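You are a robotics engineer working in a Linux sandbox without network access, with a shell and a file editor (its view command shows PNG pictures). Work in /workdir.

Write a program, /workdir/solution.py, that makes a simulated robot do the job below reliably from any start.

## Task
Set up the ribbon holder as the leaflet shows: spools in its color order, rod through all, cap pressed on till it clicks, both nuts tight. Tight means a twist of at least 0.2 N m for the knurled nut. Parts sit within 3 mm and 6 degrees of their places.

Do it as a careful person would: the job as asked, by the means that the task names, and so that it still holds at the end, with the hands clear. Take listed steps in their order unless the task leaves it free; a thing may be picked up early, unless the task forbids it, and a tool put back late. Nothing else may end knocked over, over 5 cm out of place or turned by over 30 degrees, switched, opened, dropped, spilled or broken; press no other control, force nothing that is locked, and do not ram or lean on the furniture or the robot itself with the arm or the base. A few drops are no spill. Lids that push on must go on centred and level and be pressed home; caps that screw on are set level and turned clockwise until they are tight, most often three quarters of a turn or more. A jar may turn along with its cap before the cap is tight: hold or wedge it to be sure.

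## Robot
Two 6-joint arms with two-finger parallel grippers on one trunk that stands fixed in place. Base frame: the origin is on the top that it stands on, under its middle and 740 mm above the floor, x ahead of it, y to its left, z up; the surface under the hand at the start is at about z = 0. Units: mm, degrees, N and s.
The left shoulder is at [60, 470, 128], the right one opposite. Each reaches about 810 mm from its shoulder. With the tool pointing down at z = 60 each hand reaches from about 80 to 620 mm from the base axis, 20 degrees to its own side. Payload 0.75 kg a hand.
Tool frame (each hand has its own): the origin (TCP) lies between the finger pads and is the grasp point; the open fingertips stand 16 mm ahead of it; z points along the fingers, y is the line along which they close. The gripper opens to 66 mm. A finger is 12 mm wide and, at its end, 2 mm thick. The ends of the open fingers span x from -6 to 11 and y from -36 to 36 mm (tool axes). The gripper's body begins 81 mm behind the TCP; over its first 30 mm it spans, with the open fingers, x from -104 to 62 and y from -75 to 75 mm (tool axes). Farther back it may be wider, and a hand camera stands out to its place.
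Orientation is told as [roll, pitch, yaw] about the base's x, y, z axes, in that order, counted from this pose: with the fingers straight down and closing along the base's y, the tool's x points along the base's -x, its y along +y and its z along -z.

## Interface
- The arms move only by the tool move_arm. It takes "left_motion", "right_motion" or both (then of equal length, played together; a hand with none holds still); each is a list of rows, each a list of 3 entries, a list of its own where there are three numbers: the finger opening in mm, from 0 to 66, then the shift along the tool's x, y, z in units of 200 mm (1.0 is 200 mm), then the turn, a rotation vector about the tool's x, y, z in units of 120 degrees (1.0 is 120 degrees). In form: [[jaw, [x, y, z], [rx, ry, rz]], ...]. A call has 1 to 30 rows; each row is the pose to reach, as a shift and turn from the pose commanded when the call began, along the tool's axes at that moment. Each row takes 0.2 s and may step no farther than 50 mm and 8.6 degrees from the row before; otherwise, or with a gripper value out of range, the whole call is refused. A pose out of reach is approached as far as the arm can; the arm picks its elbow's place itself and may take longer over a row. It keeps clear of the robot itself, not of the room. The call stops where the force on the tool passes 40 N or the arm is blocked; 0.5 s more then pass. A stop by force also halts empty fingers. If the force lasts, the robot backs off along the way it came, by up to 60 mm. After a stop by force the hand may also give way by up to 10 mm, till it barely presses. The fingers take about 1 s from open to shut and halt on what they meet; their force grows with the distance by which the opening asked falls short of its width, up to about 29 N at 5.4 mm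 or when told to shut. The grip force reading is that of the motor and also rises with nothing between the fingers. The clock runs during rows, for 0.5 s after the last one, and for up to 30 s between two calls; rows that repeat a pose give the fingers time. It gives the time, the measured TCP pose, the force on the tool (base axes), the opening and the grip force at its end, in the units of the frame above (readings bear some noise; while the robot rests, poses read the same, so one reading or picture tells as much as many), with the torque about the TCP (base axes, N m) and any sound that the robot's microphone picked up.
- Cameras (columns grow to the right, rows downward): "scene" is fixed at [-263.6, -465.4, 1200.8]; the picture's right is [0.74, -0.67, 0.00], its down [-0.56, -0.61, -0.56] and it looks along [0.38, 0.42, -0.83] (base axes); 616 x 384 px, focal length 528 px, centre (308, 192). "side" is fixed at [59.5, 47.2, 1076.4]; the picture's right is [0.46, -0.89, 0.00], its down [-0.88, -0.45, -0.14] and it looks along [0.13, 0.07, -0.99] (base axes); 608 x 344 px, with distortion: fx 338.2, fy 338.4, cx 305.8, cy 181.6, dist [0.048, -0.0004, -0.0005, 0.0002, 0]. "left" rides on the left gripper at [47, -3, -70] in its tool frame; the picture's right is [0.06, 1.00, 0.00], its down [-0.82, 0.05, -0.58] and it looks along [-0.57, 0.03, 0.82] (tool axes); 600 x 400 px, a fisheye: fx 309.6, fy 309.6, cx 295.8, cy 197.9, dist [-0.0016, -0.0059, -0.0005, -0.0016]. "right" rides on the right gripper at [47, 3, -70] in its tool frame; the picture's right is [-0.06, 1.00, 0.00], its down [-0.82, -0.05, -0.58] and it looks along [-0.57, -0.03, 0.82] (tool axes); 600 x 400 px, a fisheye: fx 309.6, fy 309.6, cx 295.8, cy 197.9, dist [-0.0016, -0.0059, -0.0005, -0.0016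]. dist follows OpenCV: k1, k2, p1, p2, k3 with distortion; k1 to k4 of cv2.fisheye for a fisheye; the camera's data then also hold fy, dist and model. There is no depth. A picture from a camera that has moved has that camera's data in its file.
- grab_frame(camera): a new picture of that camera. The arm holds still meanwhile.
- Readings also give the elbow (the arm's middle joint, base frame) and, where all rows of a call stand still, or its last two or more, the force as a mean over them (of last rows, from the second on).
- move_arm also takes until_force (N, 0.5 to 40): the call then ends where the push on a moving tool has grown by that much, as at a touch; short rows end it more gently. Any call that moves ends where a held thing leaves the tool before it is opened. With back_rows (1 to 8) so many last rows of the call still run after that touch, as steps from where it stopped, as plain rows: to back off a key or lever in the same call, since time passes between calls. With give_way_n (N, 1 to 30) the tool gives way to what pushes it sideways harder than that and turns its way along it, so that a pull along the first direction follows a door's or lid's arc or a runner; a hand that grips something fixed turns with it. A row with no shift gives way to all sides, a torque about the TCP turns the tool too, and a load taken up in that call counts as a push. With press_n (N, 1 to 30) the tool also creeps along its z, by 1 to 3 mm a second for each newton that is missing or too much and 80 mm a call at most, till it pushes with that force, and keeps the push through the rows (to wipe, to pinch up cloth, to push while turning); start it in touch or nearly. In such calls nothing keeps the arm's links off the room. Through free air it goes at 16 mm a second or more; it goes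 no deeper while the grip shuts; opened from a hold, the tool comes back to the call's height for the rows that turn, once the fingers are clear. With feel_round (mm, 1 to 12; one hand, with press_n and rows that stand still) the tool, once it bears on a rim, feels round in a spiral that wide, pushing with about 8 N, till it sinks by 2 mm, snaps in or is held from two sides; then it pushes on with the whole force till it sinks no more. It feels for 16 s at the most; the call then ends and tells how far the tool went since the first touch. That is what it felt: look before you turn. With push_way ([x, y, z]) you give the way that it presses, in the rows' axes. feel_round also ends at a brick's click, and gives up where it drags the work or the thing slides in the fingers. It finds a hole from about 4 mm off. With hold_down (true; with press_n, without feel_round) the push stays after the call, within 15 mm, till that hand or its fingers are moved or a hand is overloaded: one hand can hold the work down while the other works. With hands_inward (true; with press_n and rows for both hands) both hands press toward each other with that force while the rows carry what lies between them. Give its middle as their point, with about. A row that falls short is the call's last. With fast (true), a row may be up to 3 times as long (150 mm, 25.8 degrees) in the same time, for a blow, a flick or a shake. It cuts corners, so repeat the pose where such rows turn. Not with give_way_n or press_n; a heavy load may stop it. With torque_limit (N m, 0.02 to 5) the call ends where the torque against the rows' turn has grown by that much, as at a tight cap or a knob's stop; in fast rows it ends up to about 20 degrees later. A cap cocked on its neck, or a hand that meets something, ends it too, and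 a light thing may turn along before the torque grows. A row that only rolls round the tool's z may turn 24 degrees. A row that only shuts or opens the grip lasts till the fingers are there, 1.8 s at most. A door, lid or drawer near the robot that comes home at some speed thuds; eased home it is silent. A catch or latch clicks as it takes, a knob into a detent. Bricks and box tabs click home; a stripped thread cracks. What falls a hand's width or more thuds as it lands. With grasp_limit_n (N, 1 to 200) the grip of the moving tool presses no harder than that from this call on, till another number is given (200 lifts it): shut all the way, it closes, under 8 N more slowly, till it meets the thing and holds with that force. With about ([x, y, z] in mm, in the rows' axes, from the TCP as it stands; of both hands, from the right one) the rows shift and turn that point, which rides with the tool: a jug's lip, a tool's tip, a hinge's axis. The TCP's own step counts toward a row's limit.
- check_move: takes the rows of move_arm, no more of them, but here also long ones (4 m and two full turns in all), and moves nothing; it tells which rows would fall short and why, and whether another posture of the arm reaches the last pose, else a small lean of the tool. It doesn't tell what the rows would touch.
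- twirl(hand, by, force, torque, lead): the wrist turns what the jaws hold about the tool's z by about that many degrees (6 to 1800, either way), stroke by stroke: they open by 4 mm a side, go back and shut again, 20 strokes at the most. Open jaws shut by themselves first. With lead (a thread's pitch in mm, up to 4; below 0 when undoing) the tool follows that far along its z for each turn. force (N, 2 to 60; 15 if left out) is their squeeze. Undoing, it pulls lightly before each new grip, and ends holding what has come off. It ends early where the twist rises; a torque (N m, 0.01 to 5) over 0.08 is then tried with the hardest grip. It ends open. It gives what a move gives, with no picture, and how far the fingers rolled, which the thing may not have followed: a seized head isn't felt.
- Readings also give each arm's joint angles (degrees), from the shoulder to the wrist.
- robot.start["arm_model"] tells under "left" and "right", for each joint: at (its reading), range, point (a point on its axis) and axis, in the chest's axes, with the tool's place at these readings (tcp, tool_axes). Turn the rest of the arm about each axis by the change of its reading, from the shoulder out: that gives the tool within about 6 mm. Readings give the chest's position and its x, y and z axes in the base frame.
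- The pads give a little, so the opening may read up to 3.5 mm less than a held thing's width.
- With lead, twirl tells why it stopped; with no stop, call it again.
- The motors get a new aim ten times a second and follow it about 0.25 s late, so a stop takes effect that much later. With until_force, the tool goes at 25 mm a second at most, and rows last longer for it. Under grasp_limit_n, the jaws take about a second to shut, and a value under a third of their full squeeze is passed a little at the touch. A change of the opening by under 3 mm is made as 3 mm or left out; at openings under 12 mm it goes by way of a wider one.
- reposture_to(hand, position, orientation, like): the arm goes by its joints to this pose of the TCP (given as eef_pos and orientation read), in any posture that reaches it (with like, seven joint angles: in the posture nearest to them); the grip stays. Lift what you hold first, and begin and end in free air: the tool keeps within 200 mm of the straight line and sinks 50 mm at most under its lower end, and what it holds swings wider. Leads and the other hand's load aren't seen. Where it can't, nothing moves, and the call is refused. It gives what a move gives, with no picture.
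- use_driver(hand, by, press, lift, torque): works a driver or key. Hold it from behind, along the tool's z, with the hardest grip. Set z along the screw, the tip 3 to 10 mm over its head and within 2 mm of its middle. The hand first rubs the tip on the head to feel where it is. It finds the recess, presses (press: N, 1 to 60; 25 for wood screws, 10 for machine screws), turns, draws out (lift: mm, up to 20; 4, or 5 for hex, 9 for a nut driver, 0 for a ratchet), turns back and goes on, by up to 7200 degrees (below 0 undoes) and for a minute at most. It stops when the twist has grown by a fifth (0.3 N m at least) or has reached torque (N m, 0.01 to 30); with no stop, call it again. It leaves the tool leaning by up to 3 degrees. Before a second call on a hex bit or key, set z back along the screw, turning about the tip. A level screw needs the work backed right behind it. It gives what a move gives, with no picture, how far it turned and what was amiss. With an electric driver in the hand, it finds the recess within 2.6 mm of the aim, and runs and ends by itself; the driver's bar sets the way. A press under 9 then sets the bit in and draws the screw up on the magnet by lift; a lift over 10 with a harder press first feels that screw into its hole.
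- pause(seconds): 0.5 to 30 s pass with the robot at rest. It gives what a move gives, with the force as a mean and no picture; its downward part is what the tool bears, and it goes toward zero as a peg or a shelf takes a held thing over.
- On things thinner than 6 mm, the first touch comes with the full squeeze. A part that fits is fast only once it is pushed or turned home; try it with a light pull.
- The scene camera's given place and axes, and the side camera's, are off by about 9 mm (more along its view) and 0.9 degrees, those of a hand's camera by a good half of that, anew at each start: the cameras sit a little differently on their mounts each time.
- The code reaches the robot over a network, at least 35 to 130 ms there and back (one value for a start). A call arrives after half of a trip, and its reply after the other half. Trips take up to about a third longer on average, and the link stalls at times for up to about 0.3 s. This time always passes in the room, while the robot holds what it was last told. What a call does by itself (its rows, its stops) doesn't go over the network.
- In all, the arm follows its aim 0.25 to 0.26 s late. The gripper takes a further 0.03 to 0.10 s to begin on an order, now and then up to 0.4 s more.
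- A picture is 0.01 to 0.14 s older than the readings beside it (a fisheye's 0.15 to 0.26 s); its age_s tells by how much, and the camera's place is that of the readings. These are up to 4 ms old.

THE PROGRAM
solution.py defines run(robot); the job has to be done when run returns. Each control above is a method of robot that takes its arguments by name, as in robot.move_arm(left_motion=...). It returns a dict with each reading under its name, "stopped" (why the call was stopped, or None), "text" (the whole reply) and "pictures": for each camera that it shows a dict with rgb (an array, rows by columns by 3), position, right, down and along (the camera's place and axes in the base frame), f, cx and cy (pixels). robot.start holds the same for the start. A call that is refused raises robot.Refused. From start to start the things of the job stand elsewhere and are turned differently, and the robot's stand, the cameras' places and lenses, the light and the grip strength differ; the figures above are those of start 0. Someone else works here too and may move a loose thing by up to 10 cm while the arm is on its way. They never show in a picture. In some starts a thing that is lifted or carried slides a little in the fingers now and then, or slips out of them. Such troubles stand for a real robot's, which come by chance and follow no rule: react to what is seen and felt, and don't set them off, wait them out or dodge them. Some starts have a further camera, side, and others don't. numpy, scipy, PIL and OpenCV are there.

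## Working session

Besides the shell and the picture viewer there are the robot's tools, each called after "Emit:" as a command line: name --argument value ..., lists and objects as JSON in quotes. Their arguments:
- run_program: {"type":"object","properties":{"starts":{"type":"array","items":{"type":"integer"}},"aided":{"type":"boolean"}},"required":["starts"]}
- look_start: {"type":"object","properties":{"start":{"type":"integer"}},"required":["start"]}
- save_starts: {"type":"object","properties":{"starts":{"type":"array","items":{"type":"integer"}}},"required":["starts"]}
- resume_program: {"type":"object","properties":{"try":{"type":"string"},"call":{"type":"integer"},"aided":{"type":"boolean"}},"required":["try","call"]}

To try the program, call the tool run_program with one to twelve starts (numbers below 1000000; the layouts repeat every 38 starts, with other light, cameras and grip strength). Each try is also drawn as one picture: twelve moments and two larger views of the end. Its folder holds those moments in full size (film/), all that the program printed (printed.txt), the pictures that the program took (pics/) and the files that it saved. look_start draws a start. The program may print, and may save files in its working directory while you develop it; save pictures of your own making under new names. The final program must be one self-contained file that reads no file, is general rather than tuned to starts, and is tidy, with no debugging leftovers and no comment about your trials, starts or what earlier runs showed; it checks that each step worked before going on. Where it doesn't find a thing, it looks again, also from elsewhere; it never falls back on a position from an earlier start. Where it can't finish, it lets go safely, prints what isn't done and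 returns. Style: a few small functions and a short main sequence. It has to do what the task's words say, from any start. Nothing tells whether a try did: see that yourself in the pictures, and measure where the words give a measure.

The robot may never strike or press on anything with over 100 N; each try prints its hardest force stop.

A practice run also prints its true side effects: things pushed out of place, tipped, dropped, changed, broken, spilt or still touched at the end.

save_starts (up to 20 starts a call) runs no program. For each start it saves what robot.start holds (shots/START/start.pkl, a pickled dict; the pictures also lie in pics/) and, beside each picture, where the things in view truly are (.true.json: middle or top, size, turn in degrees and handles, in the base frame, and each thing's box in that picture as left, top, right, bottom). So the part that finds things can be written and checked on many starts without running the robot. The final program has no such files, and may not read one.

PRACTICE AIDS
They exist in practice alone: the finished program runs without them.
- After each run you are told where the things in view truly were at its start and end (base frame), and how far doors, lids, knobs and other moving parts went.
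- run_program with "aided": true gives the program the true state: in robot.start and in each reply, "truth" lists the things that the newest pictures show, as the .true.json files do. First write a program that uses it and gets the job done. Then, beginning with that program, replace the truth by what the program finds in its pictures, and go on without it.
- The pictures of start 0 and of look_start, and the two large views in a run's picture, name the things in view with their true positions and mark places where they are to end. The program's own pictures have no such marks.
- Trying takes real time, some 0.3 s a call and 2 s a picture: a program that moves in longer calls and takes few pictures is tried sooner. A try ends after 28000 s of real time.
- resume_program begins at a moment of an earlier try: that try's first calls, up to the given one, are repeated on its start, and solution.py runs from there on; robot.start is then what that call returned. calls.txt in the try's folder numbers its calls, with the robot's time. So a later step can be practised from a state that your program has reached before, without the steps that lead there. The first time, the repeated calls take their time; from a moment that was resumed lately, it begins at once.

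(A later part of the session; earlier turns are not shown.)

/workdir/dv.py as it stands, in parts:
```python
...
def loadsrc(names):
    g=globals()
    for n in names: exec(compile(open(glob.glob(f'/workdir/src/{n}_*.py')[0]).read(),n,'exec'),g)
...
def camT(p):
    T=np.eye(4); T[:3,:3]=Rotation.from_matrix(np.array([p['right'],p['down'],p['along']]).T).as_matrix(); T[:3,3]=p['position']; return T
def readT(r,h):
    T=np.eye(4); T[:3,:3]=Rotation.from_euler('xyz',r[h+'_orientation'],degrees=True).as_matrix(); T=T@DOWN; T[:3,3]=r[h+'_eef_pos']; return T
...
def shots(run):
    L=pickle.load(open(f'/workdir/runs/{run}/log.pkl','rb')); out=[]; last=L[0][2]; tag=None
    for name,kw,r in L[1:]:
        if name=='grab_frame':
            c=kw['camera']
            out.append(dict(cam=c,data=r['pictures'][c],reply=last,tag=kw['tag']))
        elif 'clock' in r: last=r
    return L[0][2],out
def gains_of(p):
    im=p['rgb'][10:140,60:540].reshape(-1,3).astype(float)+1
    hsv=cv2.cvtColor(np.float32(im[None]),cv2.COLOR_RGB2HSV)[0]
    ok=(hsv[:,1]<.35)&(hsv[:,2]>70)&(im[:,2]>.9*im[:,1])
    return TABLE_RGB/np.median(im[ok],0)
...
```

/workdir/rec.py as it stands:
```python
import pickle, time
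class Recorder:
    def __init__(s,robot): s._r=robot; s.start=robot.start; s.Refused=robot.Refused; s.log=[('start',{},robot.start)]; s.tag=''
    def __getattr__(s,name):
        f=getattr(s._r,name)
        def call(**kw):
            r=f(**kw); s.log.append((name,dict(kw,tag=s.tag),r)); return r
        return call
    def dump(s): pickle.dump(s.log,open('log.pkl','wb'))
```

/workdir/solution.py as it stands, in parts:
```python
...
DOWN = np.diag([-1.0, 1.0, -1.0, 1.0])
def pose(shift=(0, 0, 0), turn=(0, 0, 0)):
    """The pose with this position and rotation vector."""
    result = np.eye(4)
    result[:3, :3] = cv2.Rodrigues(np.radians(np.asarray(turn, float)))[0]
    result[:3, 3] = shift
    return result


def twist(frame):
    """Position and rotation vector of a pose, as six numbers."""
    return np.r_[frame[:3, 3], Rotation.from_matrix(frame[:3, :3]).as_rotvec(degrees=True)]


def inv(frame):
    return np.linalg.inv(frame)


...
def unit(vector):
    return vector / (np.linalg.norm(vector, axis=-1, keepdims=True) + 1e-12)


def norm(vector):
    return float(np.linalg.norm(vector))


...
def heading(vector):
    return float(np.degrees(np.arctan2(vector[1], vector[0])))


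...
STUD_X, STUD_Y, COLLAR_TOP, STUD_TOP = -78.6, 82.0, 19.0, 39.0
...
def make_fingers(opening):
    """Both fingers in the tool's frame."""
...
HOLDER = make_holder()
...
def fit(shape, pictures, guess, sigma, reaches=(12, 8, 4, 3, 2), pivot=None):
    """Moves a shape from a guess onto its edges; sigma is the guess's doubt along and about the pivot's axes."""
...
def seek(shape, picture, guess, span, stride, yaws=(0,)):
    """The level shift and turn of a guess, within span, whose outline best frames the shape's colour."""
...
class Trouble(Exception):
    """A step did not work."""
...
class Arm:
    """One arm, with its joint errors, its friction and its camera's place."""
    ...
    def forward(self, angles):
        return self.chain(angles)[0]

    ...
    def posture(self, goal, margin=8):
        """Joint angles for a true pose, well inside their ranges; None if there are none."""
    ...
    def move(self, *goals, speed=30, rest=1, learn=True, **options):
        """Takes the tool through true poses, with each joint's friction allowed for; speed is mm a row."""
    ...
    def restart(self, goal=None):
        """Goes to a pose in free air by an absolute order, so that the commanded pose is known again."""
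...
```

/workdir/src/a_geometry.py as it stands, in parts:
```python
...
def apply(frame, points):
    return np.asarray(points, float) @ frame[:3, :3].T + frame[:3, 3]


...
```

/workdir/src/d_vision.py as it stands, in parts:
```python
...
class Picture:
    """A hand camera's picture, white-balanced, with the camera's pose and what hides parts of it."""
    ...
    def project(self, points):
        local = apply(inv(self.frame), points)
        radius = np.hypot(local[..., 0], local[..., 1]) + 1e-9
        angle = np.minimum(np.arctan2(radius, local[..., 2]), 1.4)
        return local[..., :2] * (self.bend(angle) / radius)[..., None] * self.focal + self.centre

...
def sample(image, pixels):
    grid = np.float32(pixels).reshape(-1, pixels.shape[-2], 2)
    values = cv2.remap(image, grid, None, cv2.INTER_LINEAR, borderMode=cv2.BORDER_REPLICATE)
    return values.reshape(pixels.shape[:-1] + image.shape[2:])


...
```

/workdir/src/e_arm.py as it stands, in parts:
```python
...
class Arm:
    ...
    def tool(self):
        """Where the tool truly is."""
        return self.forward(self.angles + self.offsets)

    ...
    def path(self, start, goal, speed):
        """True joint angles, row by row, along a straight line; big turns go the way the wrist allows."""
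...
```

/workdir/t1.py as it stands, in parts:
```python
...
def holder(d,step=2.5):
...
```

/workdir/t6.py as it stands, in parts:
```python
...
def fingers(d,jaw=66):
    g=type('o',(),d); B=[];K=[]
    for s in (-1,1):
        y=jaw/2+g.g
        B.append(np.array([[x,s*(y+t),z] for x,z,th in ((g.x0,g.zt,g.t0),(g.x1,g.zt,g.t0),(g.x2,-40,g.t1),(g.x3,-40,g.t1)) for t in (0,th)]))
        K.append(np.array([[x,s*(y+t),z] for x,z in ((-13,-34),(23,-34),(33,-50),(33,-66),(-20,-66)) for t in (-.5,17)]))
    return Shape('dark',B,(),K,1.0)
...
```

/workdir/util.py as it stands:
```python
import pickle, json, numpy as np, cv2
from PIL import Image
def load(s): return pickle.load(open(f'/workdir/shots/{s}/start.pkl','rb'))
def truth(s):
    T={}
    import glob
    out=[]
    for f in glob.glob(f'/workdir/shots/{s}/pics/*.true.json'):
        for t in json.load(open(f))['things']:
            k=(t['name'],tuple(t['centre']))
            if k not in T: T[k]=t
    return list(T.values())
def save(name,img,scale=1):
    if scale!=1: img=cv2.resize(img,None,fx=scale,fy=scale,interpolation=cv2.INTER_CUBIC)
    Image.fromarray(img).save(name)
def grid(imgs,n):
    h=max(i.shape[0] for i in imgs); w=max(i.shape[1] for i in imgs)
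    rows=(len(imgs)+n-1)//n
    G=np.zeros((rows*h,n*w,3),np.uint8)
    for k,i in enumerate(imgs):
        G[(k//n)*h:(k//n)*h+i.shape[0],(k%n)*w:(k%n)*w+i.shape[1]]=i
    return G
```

View /workdir/v/hand.png

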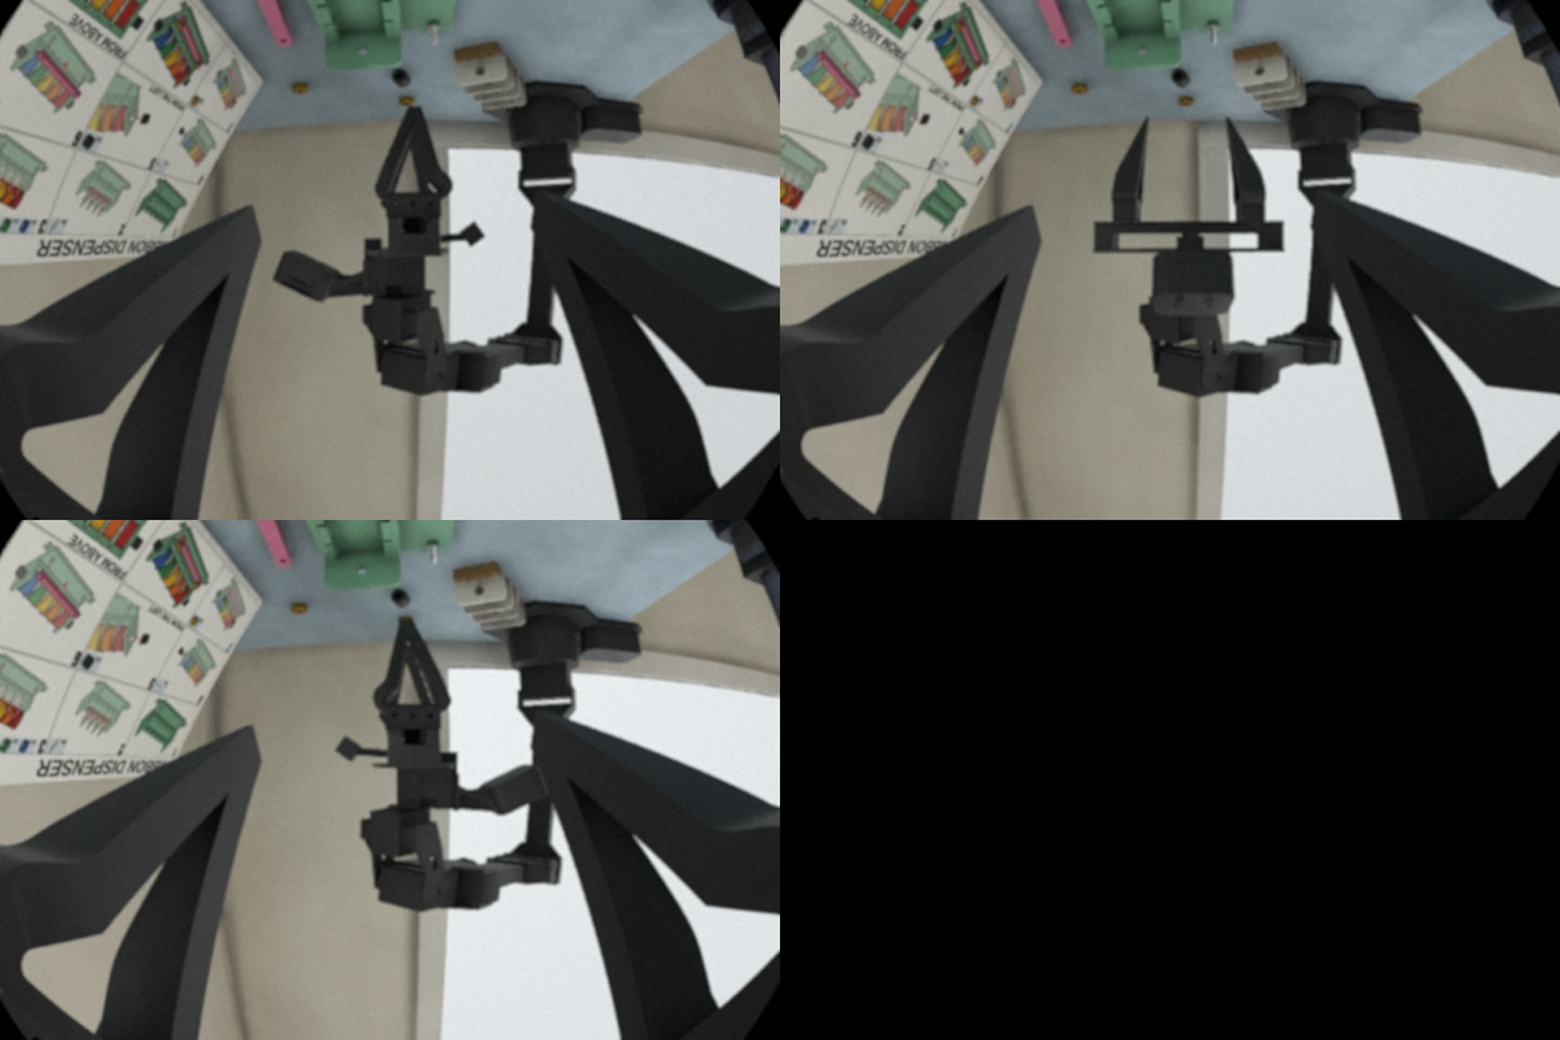

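```bash
cd /workdir && cat > t8.py <<'E'
from dv import *
st,S=shots('005_start0')
ims=[]
for s,ax in zip(S[-3:],(0,1,0)):
    p=Picture(s['data'],camT(s['data']),gains_of(s['data'])); T=readT(s['reply'],'left')
    u,v=np.meshgrid(np.arange(-130,130,.5),np.arange(-260,40,.5))
    P=np.zeros(u.shape+(3,)); P[...,ax]=u; P[...,2]=v
    im=sample(s['data']['rgb'],p.project(apply(T,P))); im=(255*(im/255.)**.6).astype(np.uint8)
    for a in range(-120,130,20):
        cv2.line(im,((a+130)*2,0),((a+130)*2,600),(255,0,0) if a==0 else (0,120,255),1); cv2.putText(im,str(a),((a+130)*2-10,595),0,.35,(255,0,0))
    for a in range(-240,40,20):
        cv2.line(im,(0,(a+260)*2),(520,(a+260)*2),(255,0,0) if a==0 else (0,120,255),1); cv2.putText(im,str(a),(0,(a+260)*2-2),0,.35,(255,0,0))
    ims.append(im)
save('v/hand2.png',grid(ims,3))
E
python3 t8.py
```

```text
(no output)
```

View /workdir/v/hand2.png

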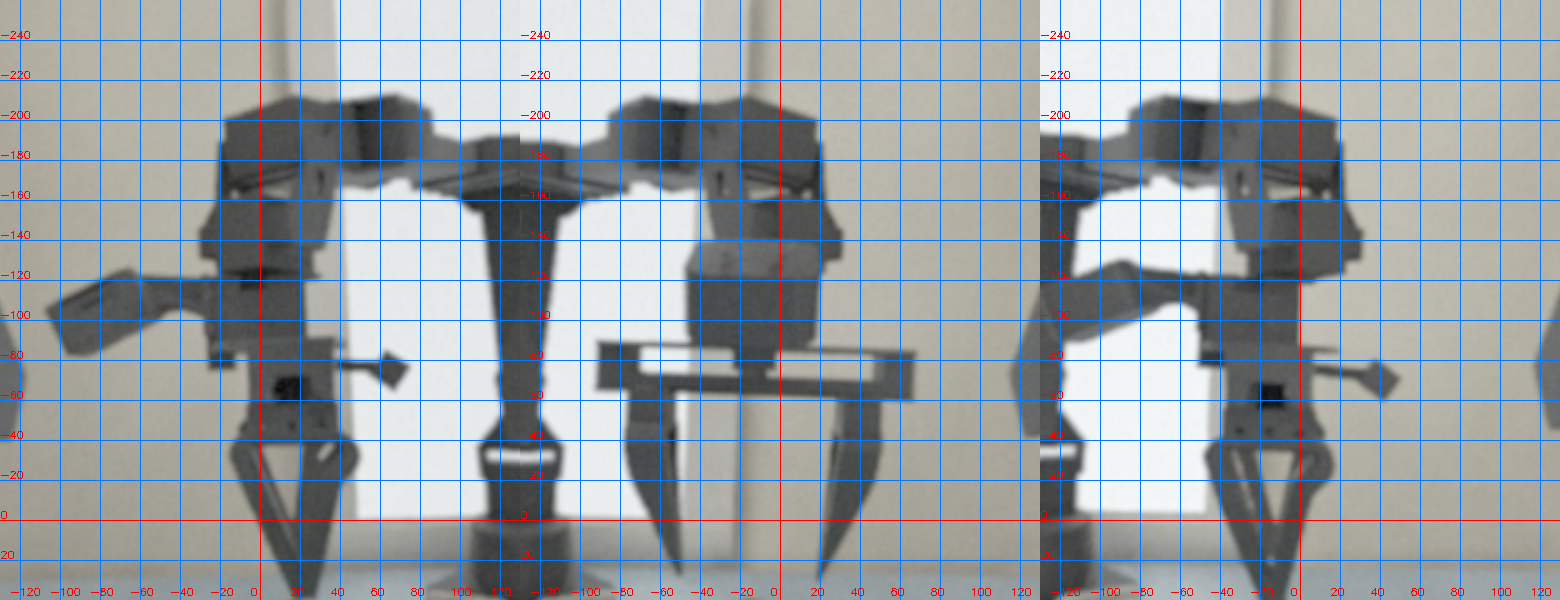

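```bash
cd /workdir && cat > t9.py <<'E'
from dv import *
L=pickle.load(open('runs/003_start0/log.pkl','rb'))
print(len(L))
ims=[L[i][1]['pictures'][L[i][0]]['rgb'] for i in (13,14,15,16,17,18,19,31,32,33,34,35)]
save('v/parts.png',grid(ims,3))
for i in range(len(L)): print(i,L[i][0],np.round(L[i][1]['pictures'][L[i][0]]['position']),np.round(L[i][1]['pictures'][L[i][0]]['along'],2), list(L[i][1].keys())[:4])
E
python3 t9.py; cat t5.py
```

```text
37
0 scene [-264. -465. 1201.] [ 0.38  0.42 -0.83] ['stopped', 'text', 'taken', 'truth']
1 left [252. 131. 270.] [ 0.58  0.03 -0.82] ['stopped', 'text', 'taken', 'truth']
2 left [255. 127. 209.] [ 0.58  0.02 -0.81] ['stopped', 'text', 'taken', 'truth']
3 left [282. 129. 174.] [ 0.58  0.04 -0.82] ['stopped', 'text', 'taken', 'truth']
4 left [225. 127. 161.] [ 0.57  0.05 -0.82] ['stopped', 'text', 'taken', 'truth']
5 left [280. 127. 213.] [ 0.27  0.03 -0.96] ['stopped', 'text', 'taken', 'truth']
6 left [256. 195. 174.] [ 0.56  0.04 -0.83] ['stopped', 'text', 'taken', 'truth']
7 left [283. 233. 188.] [ 0.43 -0.37 -0.82] ['stopped', 'text', 'taken', 'truth']
8 left [316. 248. 190.] [ 0.04 -0.57 -0.82] ['stopped', 'text', 'taken', 'truth']
9 left [318. 316. 138.] [ 0.03 -0.56 -0.83] ['stopped', 'text', 'taken', 'truth']
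10 left [319. 342. 111.] [ 0.02 -0.86 -0.5 ] ['stopped', 'text', 'taken', 'truth']
11 left [317. 181. 189.] [ 0.04 -0.57 -0.82] ['stopped', 'text', 'taken', 'truth']
12 left [216. 230. 167.] [ 0.43 -0.36 -0.83] ['stopped', 'text', 'taken', 'truth']
13 left [157. 315. 200.] [ 0.58  0.03 -0.82] ['stopped', 'text', 'taken', 'truth']
14 left [162. 293. 176.] [ 0.49  0.31 -0.81] ['stopped', 'text', 'taken', 'truth']
15 left [159. 340. 173.] [ 0.53 -0.26 -0.81] ['stopped', 'text', 'taken', 'truth']
16 left [259. 350. 141.] [ 0.58  0.03 -0.82] ['stopped', 'text', 'taken', 'truth']
17 left [290. 326. 134.] [ 0.27  0.51 -0.82] ['stopped', 'text', 'taken', 'truth']
18 left [315. 332. 131.] [-0.03  0.57 -0.82] ['stopped', 'text', 'taken', 'truth']
19 left [260. 457. 129.] [ 0.57  0.03 -0.82] ['stopped', 'text', 'taken', 'truth']
20 left [252. 398. 264.] [ 0.56  0.03 -0.83] ['stopped', 'text', 'taken', 'truth']
21 left [251. 398. 265.] [ 0.56  0.03 -0.83] ['stopped', 'text', 'taken', 'truth']
22 left [252. 398. 266.] [ 0.56  0.03 -0.83] ['stopped', 'text', 'taken', 'truth']
23 left [252. 398. 267.] [ 0.56  0.03 -0.83] ['stopped', 'text', 'taken', 'truth']
24 left [251. 398. 267.] [ 0.56  0.04 -0.83] ['stopped', 'text', 'taken', 'truth']
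25 left [252. 398. 267.] [ 0.56  0.03 -0.83] ['stopped', 'text', 'taken', 'truth']
26 right [252. -52. 225.] [ 0.57 -0.03 -0.82] ['stopped', 'text', 'taken', 'truth']
27 right [284. -32. 195.] [ 0.44  0.38 -0.81] ['stopped', 'text', 'taken', 'truth']
28 right [319. -19. 196.] [ 0.04  0.58 -0.82] ['stopped', 'text', 'taken', 'truth']
29 right [317. -54. 149.] [ 0.03  0.55 -0.83] ['stopped', 'text', 'taken', 'truth']
30 right [319.  -3. 191.] [ 0.04  0.59 -0.81] ['stopped', 'text', 'taken', 'truth']
31 right [ 304. -219.  156.] [ 0.56 -0.03 -0.83] ['stopped', 'text', 'taken', 'truth']
32 right [ 352. -269.  154.] [ 0.04  0.58 -0.81] ['stopped', 'text', 'taken', 'truth']
33 right [ 367. -202.  133.] [-0.16  0.56 -0.81] ['stopped', 'text', 'taken', 'truth']
34 right [ 124. -179.  188.] [ 0.55  0.16 -0.82] ['stopped', 'text', 'taken', 'truth']
35 right [ 166. -212.  184.] [ 0.04  0.58 -0.81] ['stopped', 'text', 'taken', 'truth']
36 right [318. -74. 240.] [ 0.91 -0.03 -0.42] ['stopped', 'text', 'taken', 'truth']
from dv import *
np.set_printoptions(suppress=True,linewidth=200,precision=3)
def MN(s): 
    T=pose((47,s*3,-70)); T[:3,:3]=Rotation.from_matrix(np.array([[.059*-s,.998,0],[-.82,.048*-s,-.573],[-.572,.034*-s,.82]]).T).as_matrix(); return T
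M={('004_start0','left'):pose([-.64,6,-1.3],[.18,-.47,.04])@MN(-1),('004_start2','left'):pose([-7.88,3.62,-1.4],[-.3,-.39,-.02])@MN(-1),('004_start7','left'):pose([-4.71,.85,9],[-.43,-.45,-.03])@MN(-1),
 ('004_start0','right'):pose([1.05,-2.57,7.3],[-.36,.09,-.05])@MN(1),('004_start2','right'):pose([-1.07,-2.88,1.9],[.24,-.67,-.04])@MN(1),('004_start7','right'):pose([-4.83,.63,10.1],[-.78,-.11,.04])@MN(1)}
PICS={}
for run in ('004_start0','004_start2','004_start7'):
    st,S=shots(run)
    for c in ('left','right'):
        SS=[s for s in S if s['cam']==c and s['tag'][0]=='cal']
        d=dict(SS[0]['data']); d['rgb']=np.mean([s['data']['rgb'] for s in SS],0)
        PICS[run,c]=Picture(d,M[run,c],gains_of(SS[0]['data']))
if __name__=='__main__':
  ims=[]
  for key in (('004_start0','left'),('004_start2','left')):
    p=PICS[key]
    for y in (-33,33):
        x,z=np.meshgrid(np.arange(-25,45,1/6),np.arange(25,-70,-1/6))
        im=sample(p.rgb,p.project(np.stack([x,x*0+y,z],-1))); im=(np.clip(im*1.6,0,1)**.7*255).astype(np.uint8)
        for k in range(-20,45,10): im[::4,(k+25)*6]=(255,0,0) if k else (0,0,255)
        for k in range(-60,25,10): im[(25-k)*6,::4]=(255,0,0) if k else (0,0,255)
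        ims.append(im)
  save('v/a.png',grid(ims,4))
```

View /workdir/v/parts.png

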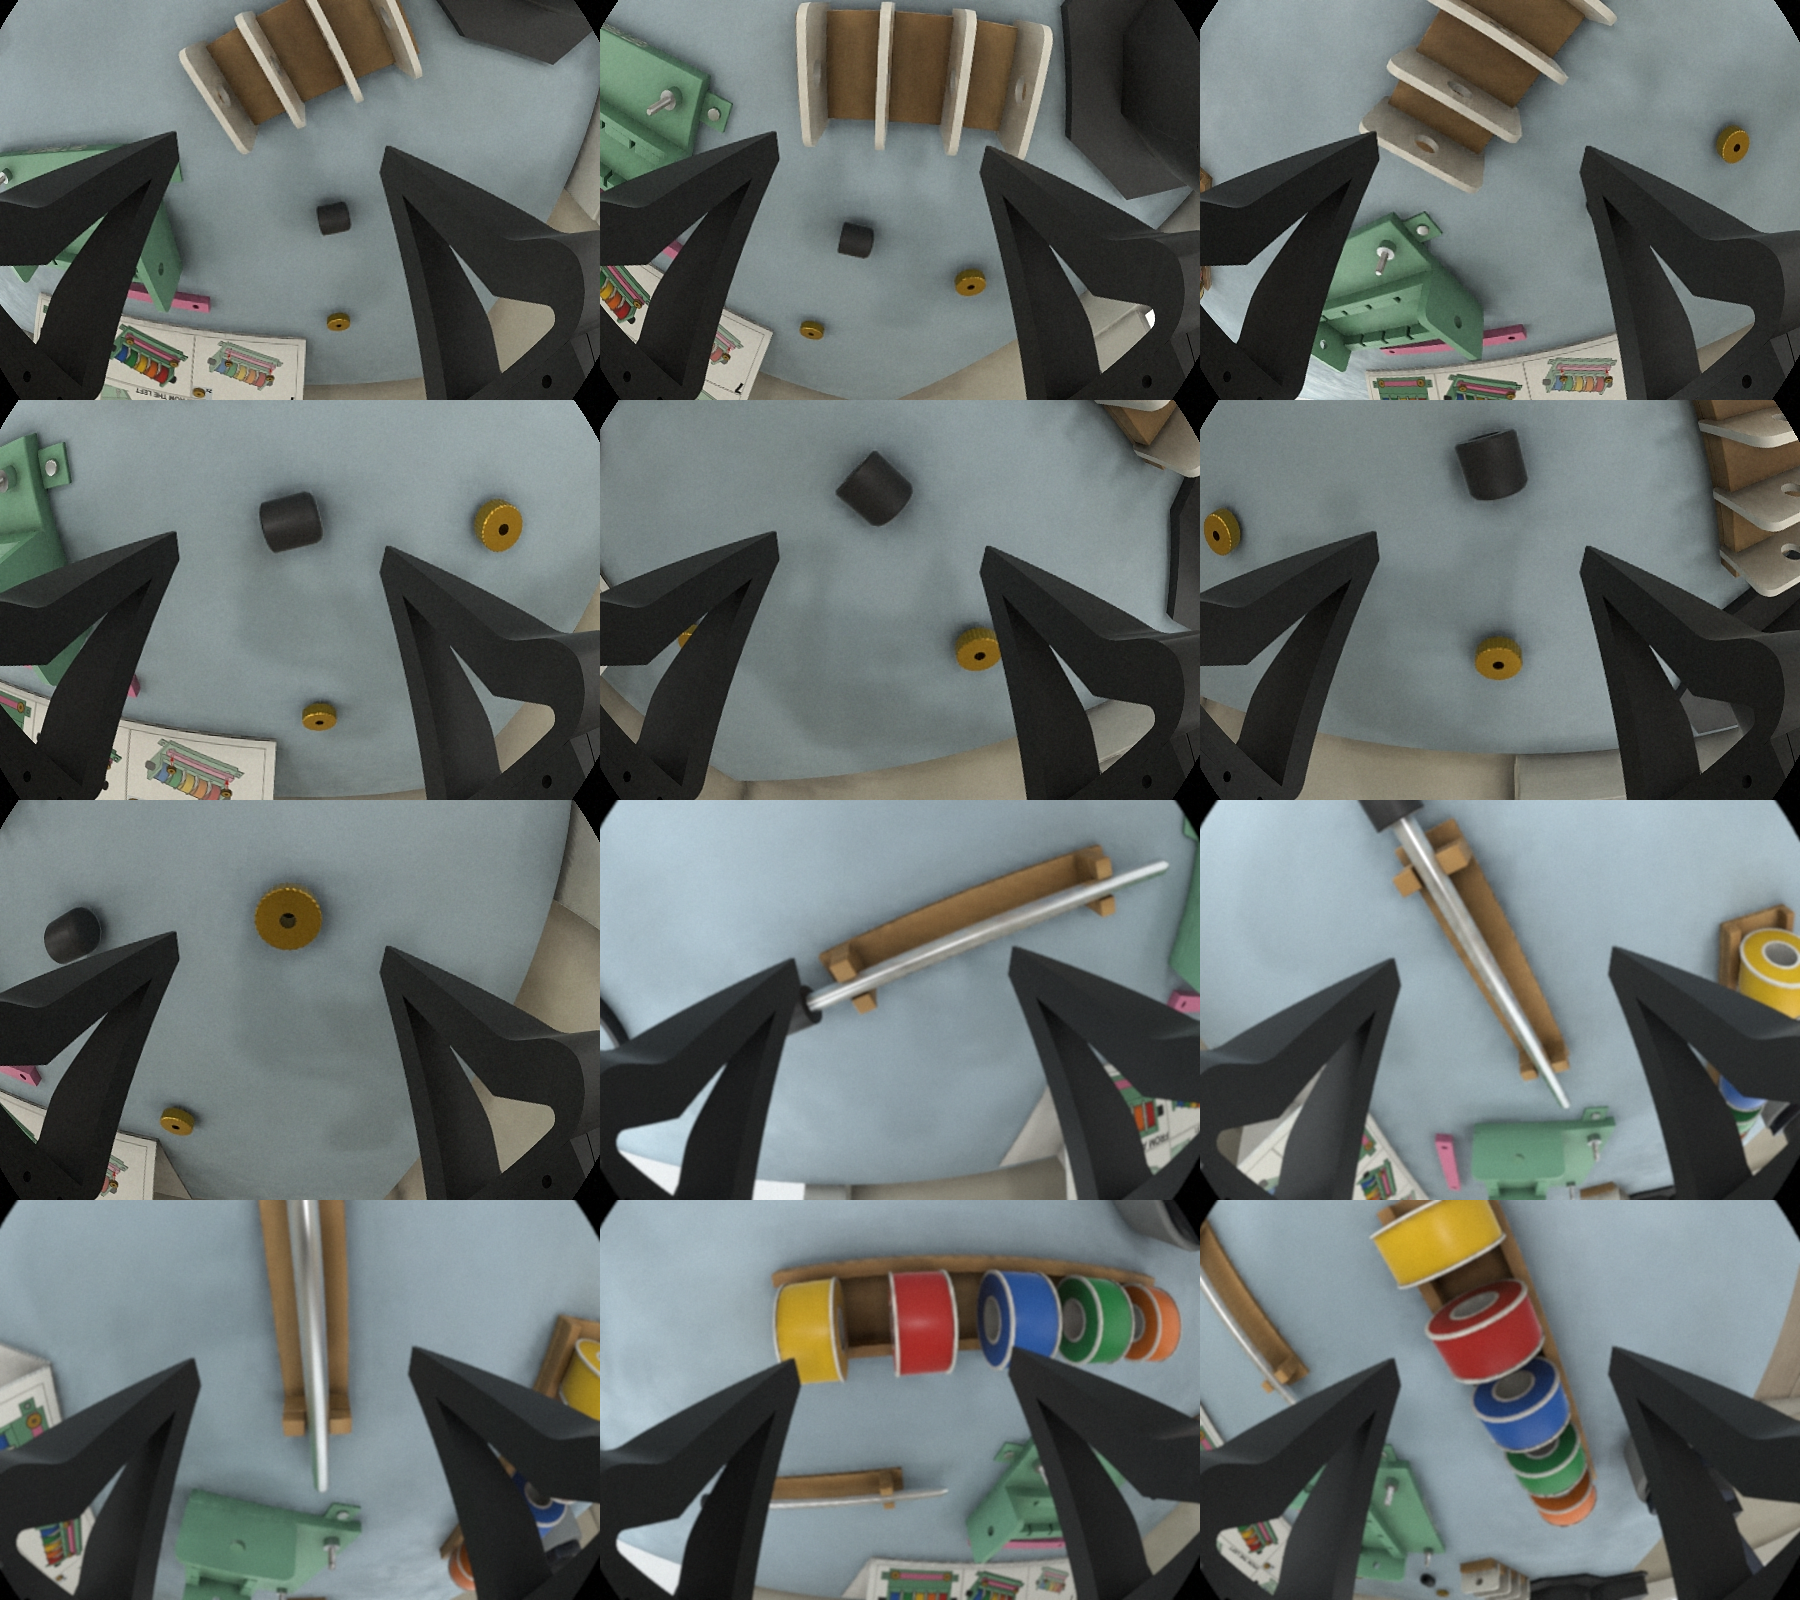

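```bash
cd /workdir && df -h . | tail -1 && cat > src/f_calib.py <<'E'


# ---------------------------------------------------------------- calibration on the holder

AHEAD = np.array([345.0, 110.0, 0.0])


def hand_pose(position, yaw=0.0, lean=(0, 0, 0)):
    """The tool pointing down, turned by yaw, then leaned by a rotation vector."""
    return pose(position, lean) @ pose(turn=Z * yaw) @ DOWN


def backed(frame, distance):
    return frame @ pose(-Z * distance)


def whitener(found, floor):
    """The matrix that scales a miss of a fitted pose to its doubt."""
    doubt = 9 * inv(found.information + 1e-3 * np.eye(6)) + np.diag(np.repeat(floor, 3) ** 2)
    return np.linalg.cholesky(inv(doubt)).T


class Calibration:
    """Finds the holder, the arms' joint errors and the cameras' mounts from views of the holder and the fingers."""

    def __init__(self, arms):
        self.arms, self.mounts = arms, [arm.mount for arm in arms]
        self.state, self.views = np.zeros(27), []
        self.holder = pose(AHEAD)

    def adopt(self, state):
        self.holder = pose(AHEAD + [state[0], state[1], 0], Z * state[2])
        for arm, mount, own in zip(self.arms, self.mounts, state[3:].reshape(2, 12)):
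            arm.offsets, arm.mount = own[:6], pose(own[6:9], own[9:]) @ mount

    def misses(self, state):
        self.adopt(state)
        result = [state / np.r_[100, 100, 20, np.tile([1.5] * 3 + [3] * 3 + [5] * 3 + [0.5] * 3, 2)]]
        for arm, angles, seen, scale in self.views:
            thing = np.eye(4) if angles is None else inv(arm.forward(angles + arm.offsets)) @ self.holder
            result.append(scale @ twist(inv(arm.mount @ seen) @ thing))
        return np.concatenate(result)

    def add(self, arm, angles, picture, found, floor):
        self.views.append((arm, angles, inv(picture.frame) @ found.frame, whitener(found, floor)))
        self.state = least_squares(self.misses, self.state, loss='soft_l1', f_scale=3, ftol=1e-4, x_scale='jac').x
        self.adopt(self.state)

    def see_holder(self, arm, picture):
        found = fit(HOLDER, [picture], self.holder, (6, 6, 6, 2, 2, 2), (12, 8, 4, 3, 2))
        for span, turn in ((30, 8), (90, 24)):
            if found.share < 0.5:
                guess = seek(HOLDER, picture, self.holder, span, 6, np.arange(-turn, turn + 1, 4))
                found = fit(HOLDER, [picture], guess, (15, 15, 15, 4, 4, 4), (20, 12, 12, 8, 4, 4, 3, 2))
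        print(arm.side, 'holder', round(found.share, 2), found.count, twist(inv(self.holder) @ found.frame).round(1))
        if found.share < 0.5 or found.count < 100:
            return False
        self.add(arm, arm.angles, picture, found, (0.3, 0.1))
        return True

    def see_fingers(self, arm, picture):
        picture = Picture(picture.data, arm.mount, arm.gains)
        found = fit(make_fingers(arm.opening), [picture], np.eye(4), (5, 5, 5, 1, 1, 2), (30, 20, 12, 8, 4, 3, 2))
        print(arm.side, 'fingers', round(found.share, 2), found.count, twist(found.frame).round(1))
        if found.share > 0.4:
            self.add(arm, None, picture, found, (0.2, 0.3))

    def run(self, arm):
        good = 0
        for yaw, sideways, extra, distance in ((0, 0, 0, 190), (50, -15, 0, 130), (100, 10, 10, 150), (30, 20, 20, 110),
                                               (-40, 0, 25, 170), (-90, -15, 0, 120), (-45, 15, 0, 100),
                                               (10, -10, 5, 100)):
            target = self.holder[:3, 3] + [-20, 0, 30]
            out = unit((target - arm.shoulder) * [1, 1, 0])
            views = [backed(hand_pose(target, heading(out) + yaw * np.sign(arm.shoulder[1]),
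                                      np.cross(out, Z) * (lean + extra) + out * sideways), distance)
                     for lean in range(0, 46 - extra, 5)]
            views = [view for view in views if arm.posture(view) is not None and view[2, 3] > 110]
            if views:
                arm.move(views[0])
                picture = arm.look()
                good += self.see_holder(arm, picture)
                if good in (1, 4, 7):
                    self.see_fingers(arm, picture)
        if good < 4:
            raise Trouble(f'the {arm.side} camera does not find the holder')
E
cat > exp3.py <<'E'
def run(robot):
    np.set_printoptions(suppress=True,linewidth=200,precision=2)
    robot=Recorder(robot); L=Arm(robot,'left'); R=Arm(robot,'right')
    T={}
    def look(A,tag):
        p=A.look(); robot.pics.append(dict(cam=A.side,data=p.data,frame=p.frame,tool=A.tool,gains=A.gains,opening=A.opening,tag=tag,angles=A.angles))
        for t in robot.log[-1][2].get('truth',[]): T[t['name'],tuple(t['centre'])]=t
    try:
        R.restart(hand_pose([280,-300,250])); L.restart(hand_pose([300,250,230]))
        C=Calibration([L,R]); C.run(L); L.move(hand_pose([280,380,250])); C.run(R); R.move(hand_pose([280,-300,250]))
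        print(C.state, 'rms',np.sqrt((C.misses(C.state)[27:]**2).mean()))
        for A,pts in ((L,[(130,200,0),(250,160,0),(390,130,0),(450,330,0),(430,500,0),(290,450,0)]),(R,[(130,-180,0),(250,-120,0),(390,-100,0),(430,-300,0),(290,-330,0)])):
            for x,y,yaw in pts:
                g=hand_pose([x,y,230],yaw)
                if A.posture(g) is None: print('no',x,y); continue
                A.move(g); look(A,'survey')
            if A is L:
                A.move(hand_pose([330,130,230],0,(0,-30,0))); look(A,'leaflet')
                A.move(hand_pose([280,380,250]))
            else:
                A.move(hand_pose([350,-70,200],0,(0,-40,0))); look(A,'leaflet')
        for t in T.values(): print(t['name'],t['centre'],t['yaw'],t['size'])
        done=set()
        for A in (R,L):
            for t in list(T.values()):
                c=np.array(t['centre']); n=t['name']
                if n not in ('spool divider','small ribbon spool','spool rod','guide bar','rod cap','knurled nut') or n in done or (c[1]>40)!=(A is L) or c[0]>470 or norm(c[:2])<170: continue
                done.add(n)
                out=unit((c-A.shoulder)*[1,1,0])
                for yaw,lean,d in ((0,0,70),(60,15,70),(-50,25,90)) if n!='spool rod' else ((0,0,130),(60,15,120),(-50,25,120)):
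                    g=backed(hand_pose(c,yaw,(0,-lean,0)),d+(30 if n=='guide bar' else 0))
                    if A.posture(g) is None: continue
                    g2=g.copy(); g2[2,3]=max(g[2,3],150); u=A.tool; u[2,3]=max(u[2,3],150)
                    A.move(u,g2,g); look(A,('close',t))
            u=A.tool; u[2,3]=200; A.move(u,hand_pose([280,-300 if A is R else 380,250]))
        for yaw,lean,d in ((0,0,70),(-90,25,80)):
            L.move(backed(hand_pose(apply(C.holder,(STUD_X,STUD_Y,30)),yaw,(0,-lean,0)),d)); look(L,'stud')
    finally:
        pickle.dump(dict(pics=robot.pics,truth=list(T.values()),holder=C.holder,state=C.state),open('pics.pkl','wb'))
E
sed -i "s/s.tag=''/s.tag=''; s.pics=[]/" rec.py
cat src/[a-f]_*.py rec.py exp3.py > solution.py; python3 -c "import solution"
```

```text
/dev/vda        252G  2.0G   80G   3% /
```

Emit:
run_program --starts '[0,2]' --aided true

```text
start 0: the program ran to its end; ended at 183 s after 105 calls; force stops 0; side effects: none; picture: runs/006_start0/film.png
truly, at the start (base frame, mm): spool divider middle [158.0, 368.0, 27.0], turned -61.0 degrees; spool divider middle [174.0, 338.0, 27.0], turned -61.0 degrees; spool divider middle [191.0, 308.0, 27.0], turned -61.0 degrees; spool divider middle [207.0, 279.0, 27.0], turned -61.0 degrees; small ribbon spool middle [168.0, -135.0, 33.0], turned -160.0 degrees; small ribbon spool middle [112.0, 20.0, 33.0], turned -160.0 degrees; small ribbon spool middle [187.0, -186.0, 33.0], turned -160.0 degrees; small ribbon spool middle [131.0, -31.0, 33.0], turned -160.0 degrees; small ribbon spool middle [149.0, -83.0, 33.0], turned -160.0 degrees; spool rod middle [355.0, -167.0, 22.0], turned -158.0 degrees; guide bar middle [436.0, 134.0, 6.0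], turned -96.0 degrees; rod cap middle [309.0, 354.0, 11.0], turned -156.0 degrees; knurled nut middle [468.0, 377.0, 7.0], turned 56.0 degrees; knurled nut middle [303.0, 461.0, 7.0], turned 140.0 degrees; divider block middle [183.0, 323.0, 8.0], turned -61.0 degrees; spool cradle middle [148.0, -83.0, 7.0], turned -70.0 degrees
truly, at the end (base frame, mm): spool divider middle [158.0, 368.0, 27.0], turned -61.0 degrees; spool divider middle [174.0, 338.0, 27.0], turned -61.0 degrees; spool divider middle [191.0, 308.0, 27.0], turned -61.0 degrees; spool divider middle [207.0, 279.0, 27.0], turned -61.0 degrees; small ribbon spool middle [168.0, -135.0, 33.0], turned -160.0 degrees; small ribbon spool middle [112.0, 20.0, 33.0], turned -160.0 degrees; small ribbon spool middle [187.0, -186.0, 33.0], turned -160.0 degrees; small ribbon spool middle [131.0, -31.0, 33.0], turned -160.0 degrees; small ribbon spool middle [149.0, -83.0, 33.0], turned -160.0 degrees; spool rod middle [355.0, -167.0, 22.0], turned -158.0 degrees; guide bar middle [436.0, 134.0, 6.0], turned -96.0 degrees; rod cap middle [309.0, 354.0, 11.0], turned -156.0 degrees; knurled nut middle [468.0, 377.0, 7.0], turned 56.0 degrees; knurled nut middle [303.0, 461.0, 7.0], turned 140.0 degrees; divider block middle [183.0, 323.0, 8.0], turned -61.0 degrees; globe middle [268.0, -490.0, 45.0], turned -90.0 degrees
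der 0.95 516 [-2.   1.4 -1.   1.3 -0.2  0.8]
left fingers 0.95 263 [ 0.3 -5.2 -0.4  0.2  0.1  1.3]
left holder 0.96 480 [2.2 0.2 1.1 0.  0.4 0.6]
left holder 0.93 502 [ 0.3 -1.3  0.8 -0.1 -0.4  0.1]
left holder 0.92 636 [ 1.4  1.1  0.2  0.3 -0.2  0.1]
left fingers 0.85 234 [ 0.   0.1 -0.2  0.2 -0.1  0.5]
left holder 0.95 432 [ 0.3 -0.3 -0.1 -0.3  0.  -0. ]
left holder 0.93 500 [ 0.1 -1.1  1.   0.3 -0.3  0.1]
left holder 0.94 380 [ 1.   0.5  0.6 -0.1 -0.9 -0.1]
left fingers 0.98 271 [ 0.   0.  -0.1  0.3 -0.   0.3]
left holder 0.96 538 [-0.   0.3  0.4  0.2 -0.3  0.2]
right holder 0.54 281 [  5.5 -11.5  -4.   -3.3  -0.1  -2.2]
right fingers 0.68 208 [ 1.7  1.6 -6.3  0.1 -0.9 -0.1]
right holder 0.88 602 [ 2.1 -9.3  1.3 -1.7  0.2 -1.2]
right holder 0.91 496 [-1.6  0.7  0.7  0.9 -0.3 -0.7]
right holder 0.92 516 [-1.3 -2.7 -1.4 -1.   0.   0. ]
right fingers 0.78 241 [ 0.1  0.1 -0.4 -0.3  0.  -0. ]
right holder 0.88 409 [ 0.2 -4.  -2.1 -0.9 -0.4 -0.3]
right holder 0.91 546 [-0.  -5.4 -5.8 -1.3 -0.5  0. ]
right holder 0.88 398 [-0.   2.7  2.   0.  -0.5 -0.6]
right fingers 0.8 247 [ 0.  -0.1 -0.4  0.1 -0.3  0. ]
right holder 0.89 526 [ 0.6  0.2  0.8 -0.1 -0.6 -0. ]
[ 9.6   3.54 -0.22 -0.85 -0.18  0.13  0.18 -0.54 -3.   -0.22  5.35  0.33  0.16 -0.27 -0.98  0.14 -0.53  0.31  1.5  -3.42 -0.64  0.92 -2.73  6.4  -0.08  0.5  -0.  ] rms 1.9230952521028726
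spool divider [158.0, 368.0, 27.0] -61.0 [4.0, 69.0, 44.0]
spool divider [174.0, 338.0, 27.0] -61.0 [4.0, 69.0, 44.0]
spool divider [191.0, 308.0, 27.0] -61.0 [4.0, 69.0, 44.0]
spool divider [207.0, 279.0, 27.0] -61.0 [4.0, 69.0, 44.0]
small ribbon spool [168.0, -135.0, 33.0] -160.0 [56.0, 56.0, 28.0]
small ribbon spool [112.0, 20.0, 33.0] -160.0 [56.0, 56.0, 28.0]
small ribbon spool [187.0, -186.0, 33.0] -160.0 [56.0, 56.0, 28.0]
small ribbon spool [131.0, -31.0, 33.0] -160.0 [56.0, 56.0, 28.0]
small ribbon spool [149.0, -83.0, 33.0] -160.0 [56.0, 56.0, 28.0]
spool rod [355.0, -167.0, 22.0] -158.0 [22.0, 22.0, 242.0]
guide bar [436.0, 134.0, 6.0] -96.0 [194.0, 18.0, 11.0]
rod cap [309.0, 354.0, 11.0] -156.0 [22.0, 22.0, 24.0]
knurled nut [468.0, 377.0, 7.0] 56.0 [27.0, 27.0, 13.0]
knurled nut [303.0, 461.0, 7.0] 140.0 [27.0, 27.0, 13.0]
divider block [183.0, 323.0, 8.0] -61.0 [130.0, 60.0, 16.0]
globe [268.0, -490.0, 45.0] -90.0 [114.0, 114.0, 90.0]
leaflet [601.0, 127.0, 133.0] -93.0 [420.0, 193.0, 265.0]
rod rest [356.0, -169.0, 12.0] -68.0 [170.0, 32.0, 24.0]
spool cradle [148.0, -83.0, 7.0] -70.0 [270.0, 60.0, 14.0]

start 2: the program ran to its end; ended at 193 s after 105 calls; force stops 0; side effects: none; picture: runs/006_start2/film.png
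truly, at the start (base frame, mm): spool divider middle [223.0, 330.0, 27.0], turned -98.0 degrees; spool divider middle [218.0, 296.0, 27.0], turned -98.0 degrees; spool divider middle [213.0, 262.0, 27.0], turned -98.0 degrees; spool divider middle [208.0, 229.0, 27.0], turned -98.0 degrees; small ribbon spool middle [162.0, -263.0, 33.0], turned -171.0 degrees; small ribbon spool middle [137.0, -100.0, 33.0], turned -171.0 degrees; small ribbon spool middle [171.0, -317.0, 33.0], turned -171.0 degrees; small ribbon spool middle [145.0, -154.0, 33.0], turned -171.0 degrees; small ribbon spool middle [154.0, -209.0, 33.0], turned -171.0 degrees; spool rod middle [382.0, -214.0, 22.0], turned 175.0 degrees; guide bar middle [420.0, 71.0, 6.0], turned 78.0 degrees; rod cap middle [447.0, 261.0, 11.0], turned -171.0 degrees; knurled nut middle [474.0, 390.0, 7.0], turned -97.0 degrees; knurled nut middle [288.0, 389.0, 7.0], turned -45.0 degrees; rod rest middle [383.0, -216.0, 12.0], turned -95.0 degrees; leaflet middle [593.0, 44.0, 133.0], turned -95.0 degrees
truly, at the end (base frame, mm): spool divider middle [223.0, 330.0, 27.0], turned -98.0 degrees; spool divider middle [218.0, 296.0, 27.0], turned -98.0 degrees; spool divider middle [213.0, 262.0, 27.0], turned -98.0 degrees; spool divider middle [208.0, 229.0, 27.0], turned -98.0 degrees; small ribbon spool middle [162.0, -263.0, 33.0], turned -171.0 degrees; small ribbon spool middle [137.0, -100.0, 33.0], turned -171.0 degrees; small ribbon spool middle [171.0, -317.0, 33.0], turned -171.0 degrees; small ribbon spool middle [145.0, -154.0, 33.0], turned -171.0 degrees; small ribbon spool middle [154.0, -209.0, 33.0], turned -171.0 degrees; spool rod middle [382.0, -214.0, 22.0], turned 175.0 degrees; guide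 bar middle [420.0, 71.0, 6.0], turned 78.0 degrees; rod cap middle [447.0, 261.0, 11.0], turned -171.0 degrees; knurled nut middle [474.0, 390.0, 7.0], turned -97.0 degrees; knurled nut middle [288.0, 389.0, 7.0], turned -45.0 degrees; divider block middle [215.0, 279.0, 8.0], turned -98.0 degrees; rod rest middle [383.0, -216.0, 12.0], turned -95.0 degrees
er 0.89 570 [ 5.1 -3.1  2.4 -0.  -3.5 -1.3]
left fingers 0.97 181 [ 7.7 -3.9 -0.6  0.5  0.9 -0.1]
left holder 0.96 426 [ 0.5 -0.1 -0.2  0.  -0.1  0. ]
left holder 0.91 470 [ 0.9  0.3 -0.2  0.3 -0.2  0.1]
left holder 0.9 588 [ 0.7  0.1  0.5  0.2 -0.   0.1]
left fingers 0.95 177 [ 0.1 -0.  -0.1  0.1  0.6 -0. ]
left holder 0.95 418 [ 0.4  0.4 -0.1 -0.1 -0.2 -0. ]
left holder 0.92 463 [ 0.2 -0.2  0.1 -0.4 -0.1  0.1]
left holder 0.94 381 [ 0.1  0.5  0.1 -0.3 -0.2 -0.1]
left fingers 0.93 173 [ 0.1  0.  -0.2  0.1  0.5  0. ]
left holder 0.92 494 [ 0.3  0.5  0.2 -0.2 -0.3  0. ]
right holder 0.95 516 [ 2.2 19.9  6.4  2.3  1.4 -0.8]
right fingers 1.0 279 [ 3.7  3.3 -2.7 -0.3  0.3  0.4]
right holder 0.94 623 [ 1.  -0.1 -0.6  0.   0.3  0.1]
right holder 0.93 486 [ 0.2  1.1  1.3  0.6 -0.5 -0.1]
right holder 0.95 525 [-0.5 -0.2  0.1 -0.2 -0.2 -0.1]
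right fingers 0.86 240 [-0.  -0.1 -0.3 -0.  -0.1  0.1]
right holder 0.95 421 [ 0.6 -0.4 -0.2 -0.1 -0.4 -0.2]
right holder 0.95 457 [-0.2 -0.  -0.4  0.  -0.3 -0. ]
right holder 0.93 405 [-0.4 -0.1  0.2  0.1 -0.3 -0.1]
right fingers 0.9 252 [ 0.  -0.1 -0.2 -0.1 -0.2  0. ]
right holder 0.94 534 [ 0.1 -0.3  0.  -0.1 -0.2 -0. ]
[-3.37 -0.7  -0.11 -1.29 -0.08  0.4   2.96  1.84  0.21 -7.63  3.91  0.01 -0.28 -0.37  0.12  0.54  0.12 -0.01 -1.79  2.   -0.98 -1.17 -3.5   2.91  0.34 -0.48 -0.37] rms 0.44627945246536527
spool divider [223.0, 330.0, 27.0] -98.0 [4.0, 69.0, 44.0]
spool divider [218.0, 296.0, 27.0] -98.0 [4.0, 69.0, 44.0]
spool divider [213.0, 262.0, 27.0] -98.0 [4.0, 69.0, 44.0]
spool divider [208.0, 229.0, 27.0] -98.0 [4.0, 69.0, 44.0]
small ribbon spool [162.0, -263.0, 33.0] -171.0 [56.0, 56.0, 28.0]
small ribbon spool [137.0, -100.0, 33.0] -171.0 [56.0, 56.0, 28.0]
small ribbon spool [171.0, -317.0, 33.0] -171.0 [56.0, 56.0, 28.0]
small ribbon spool [145.0, -154.0, 33.0] -171.0 [56.0, 56.0, 28.0]
small ribbon spool [154.0, -209.0, 33.0] -171.0 [56.0, 56.0, 28.0]
spool rod [382.0, -214.0, 22.0] 175.0 [22.0, 22.0, 242.0]
guide bar [420.0, 71.0, 6.0] 78.0 [194.0, 18.0, 11.0]
rod cap [447.0, 261.0, 11.0] -171.0 [22.0, 22.0, 24.0]
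knurled nut [474.0, 390.0, 7.0] -97.0 [27.0, 27.0, 13.0]
knurled nut [288.0, 389.0, 7.0] -45.0 [27.0, 27.0, 13.0]
divider block [215.0, 279.0, 8.0] -98.0 [130.0, 60.0, 16.0]
rod rest [383.0, -216.0, 12.0] -95.0 [170.0, 32.0, 24.0]
leaflet [593.0, 44.0, 133.0] -95.0 [420.0, 193.0, 265.0]
globe [268.0, -490.0, 45.0] -90.0 [114.0, 114.0, 90.0]
spool cradle [152.0, -209.0, 7.0] -81.0 [270.0, 60.0, 14.0]
```

```bash
cd /workdir && head -3 runs/006_start0/printed.txt && cat > t10.py <<'E'
from dv import *
loadsrc('f')
import os
np.set_printoptions(suppress=True,linewidth=200,precision=2)
class Fake:
    def __init__(s,st): s.start=st
run='runs/006_start0'; st=load(0)
A={h:Arm(Fake(st),h) for h in ('left','right')}; C=Calibration([A['left'],A['right']])
files=sorted(f for f in glob.glob(run+'/pics/*.png') if not os.path.basename(f).startswith('000'))[:16]
for f in files:
    d=json.load(open(f[:-3]+'json')); d=dict(st['pictures'][f[:-4].split('_')[-1]],**d); d['rgb']=np.array(Image.open(f).convert('RGB'))
    a=A[f[:-4].split('_')[-1]]; m0=C.mounts[a.side=='right']
    off=a.offsets; a.offsets=np.zeros(6); a.angles=a.posture(camT(d)@inv(m0),0); a.offsets=off
    p=Picture(d,a.tool@a.mount,a.gains); p.hiding=[(make_fingers(65),a.tool)]
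    C.see_holder(a,p); 
    if len(C.views) in (1,10): C.see_fingers(a,p)
    print('   ',d.get('age_s'),a.angles,C.state[:3],a.offsets)
print(C.misses(C.state)[27:].reshape(-1,6))
s=least_squares(C.misses,C.state); print(s.x); print(C.misses(s.x)[27:].reshape(-1,6))
E
python3 t10.py
```

```text
left holder 0.95 516 [-2.   1.4 -1.   1.3 -0.2  0.8]
left fingers 0.95 263 [ 0.3 -5.2 -0.4  0.2  0.1  1.3]
left holder 0.96 480 [2.2 0.2 1.1 0.  0.4 0.6]Traceback (most recent call last):
  File "/workdir/t10.py", line 8, in <module>
    A={h:Arm(Fake(st),h) for h in ('left','right')}; C=Calibration([A['left'],A['right']])
                                                       ^^^^^^^^^^^
NameError: name 'Calibration' is not defined
```

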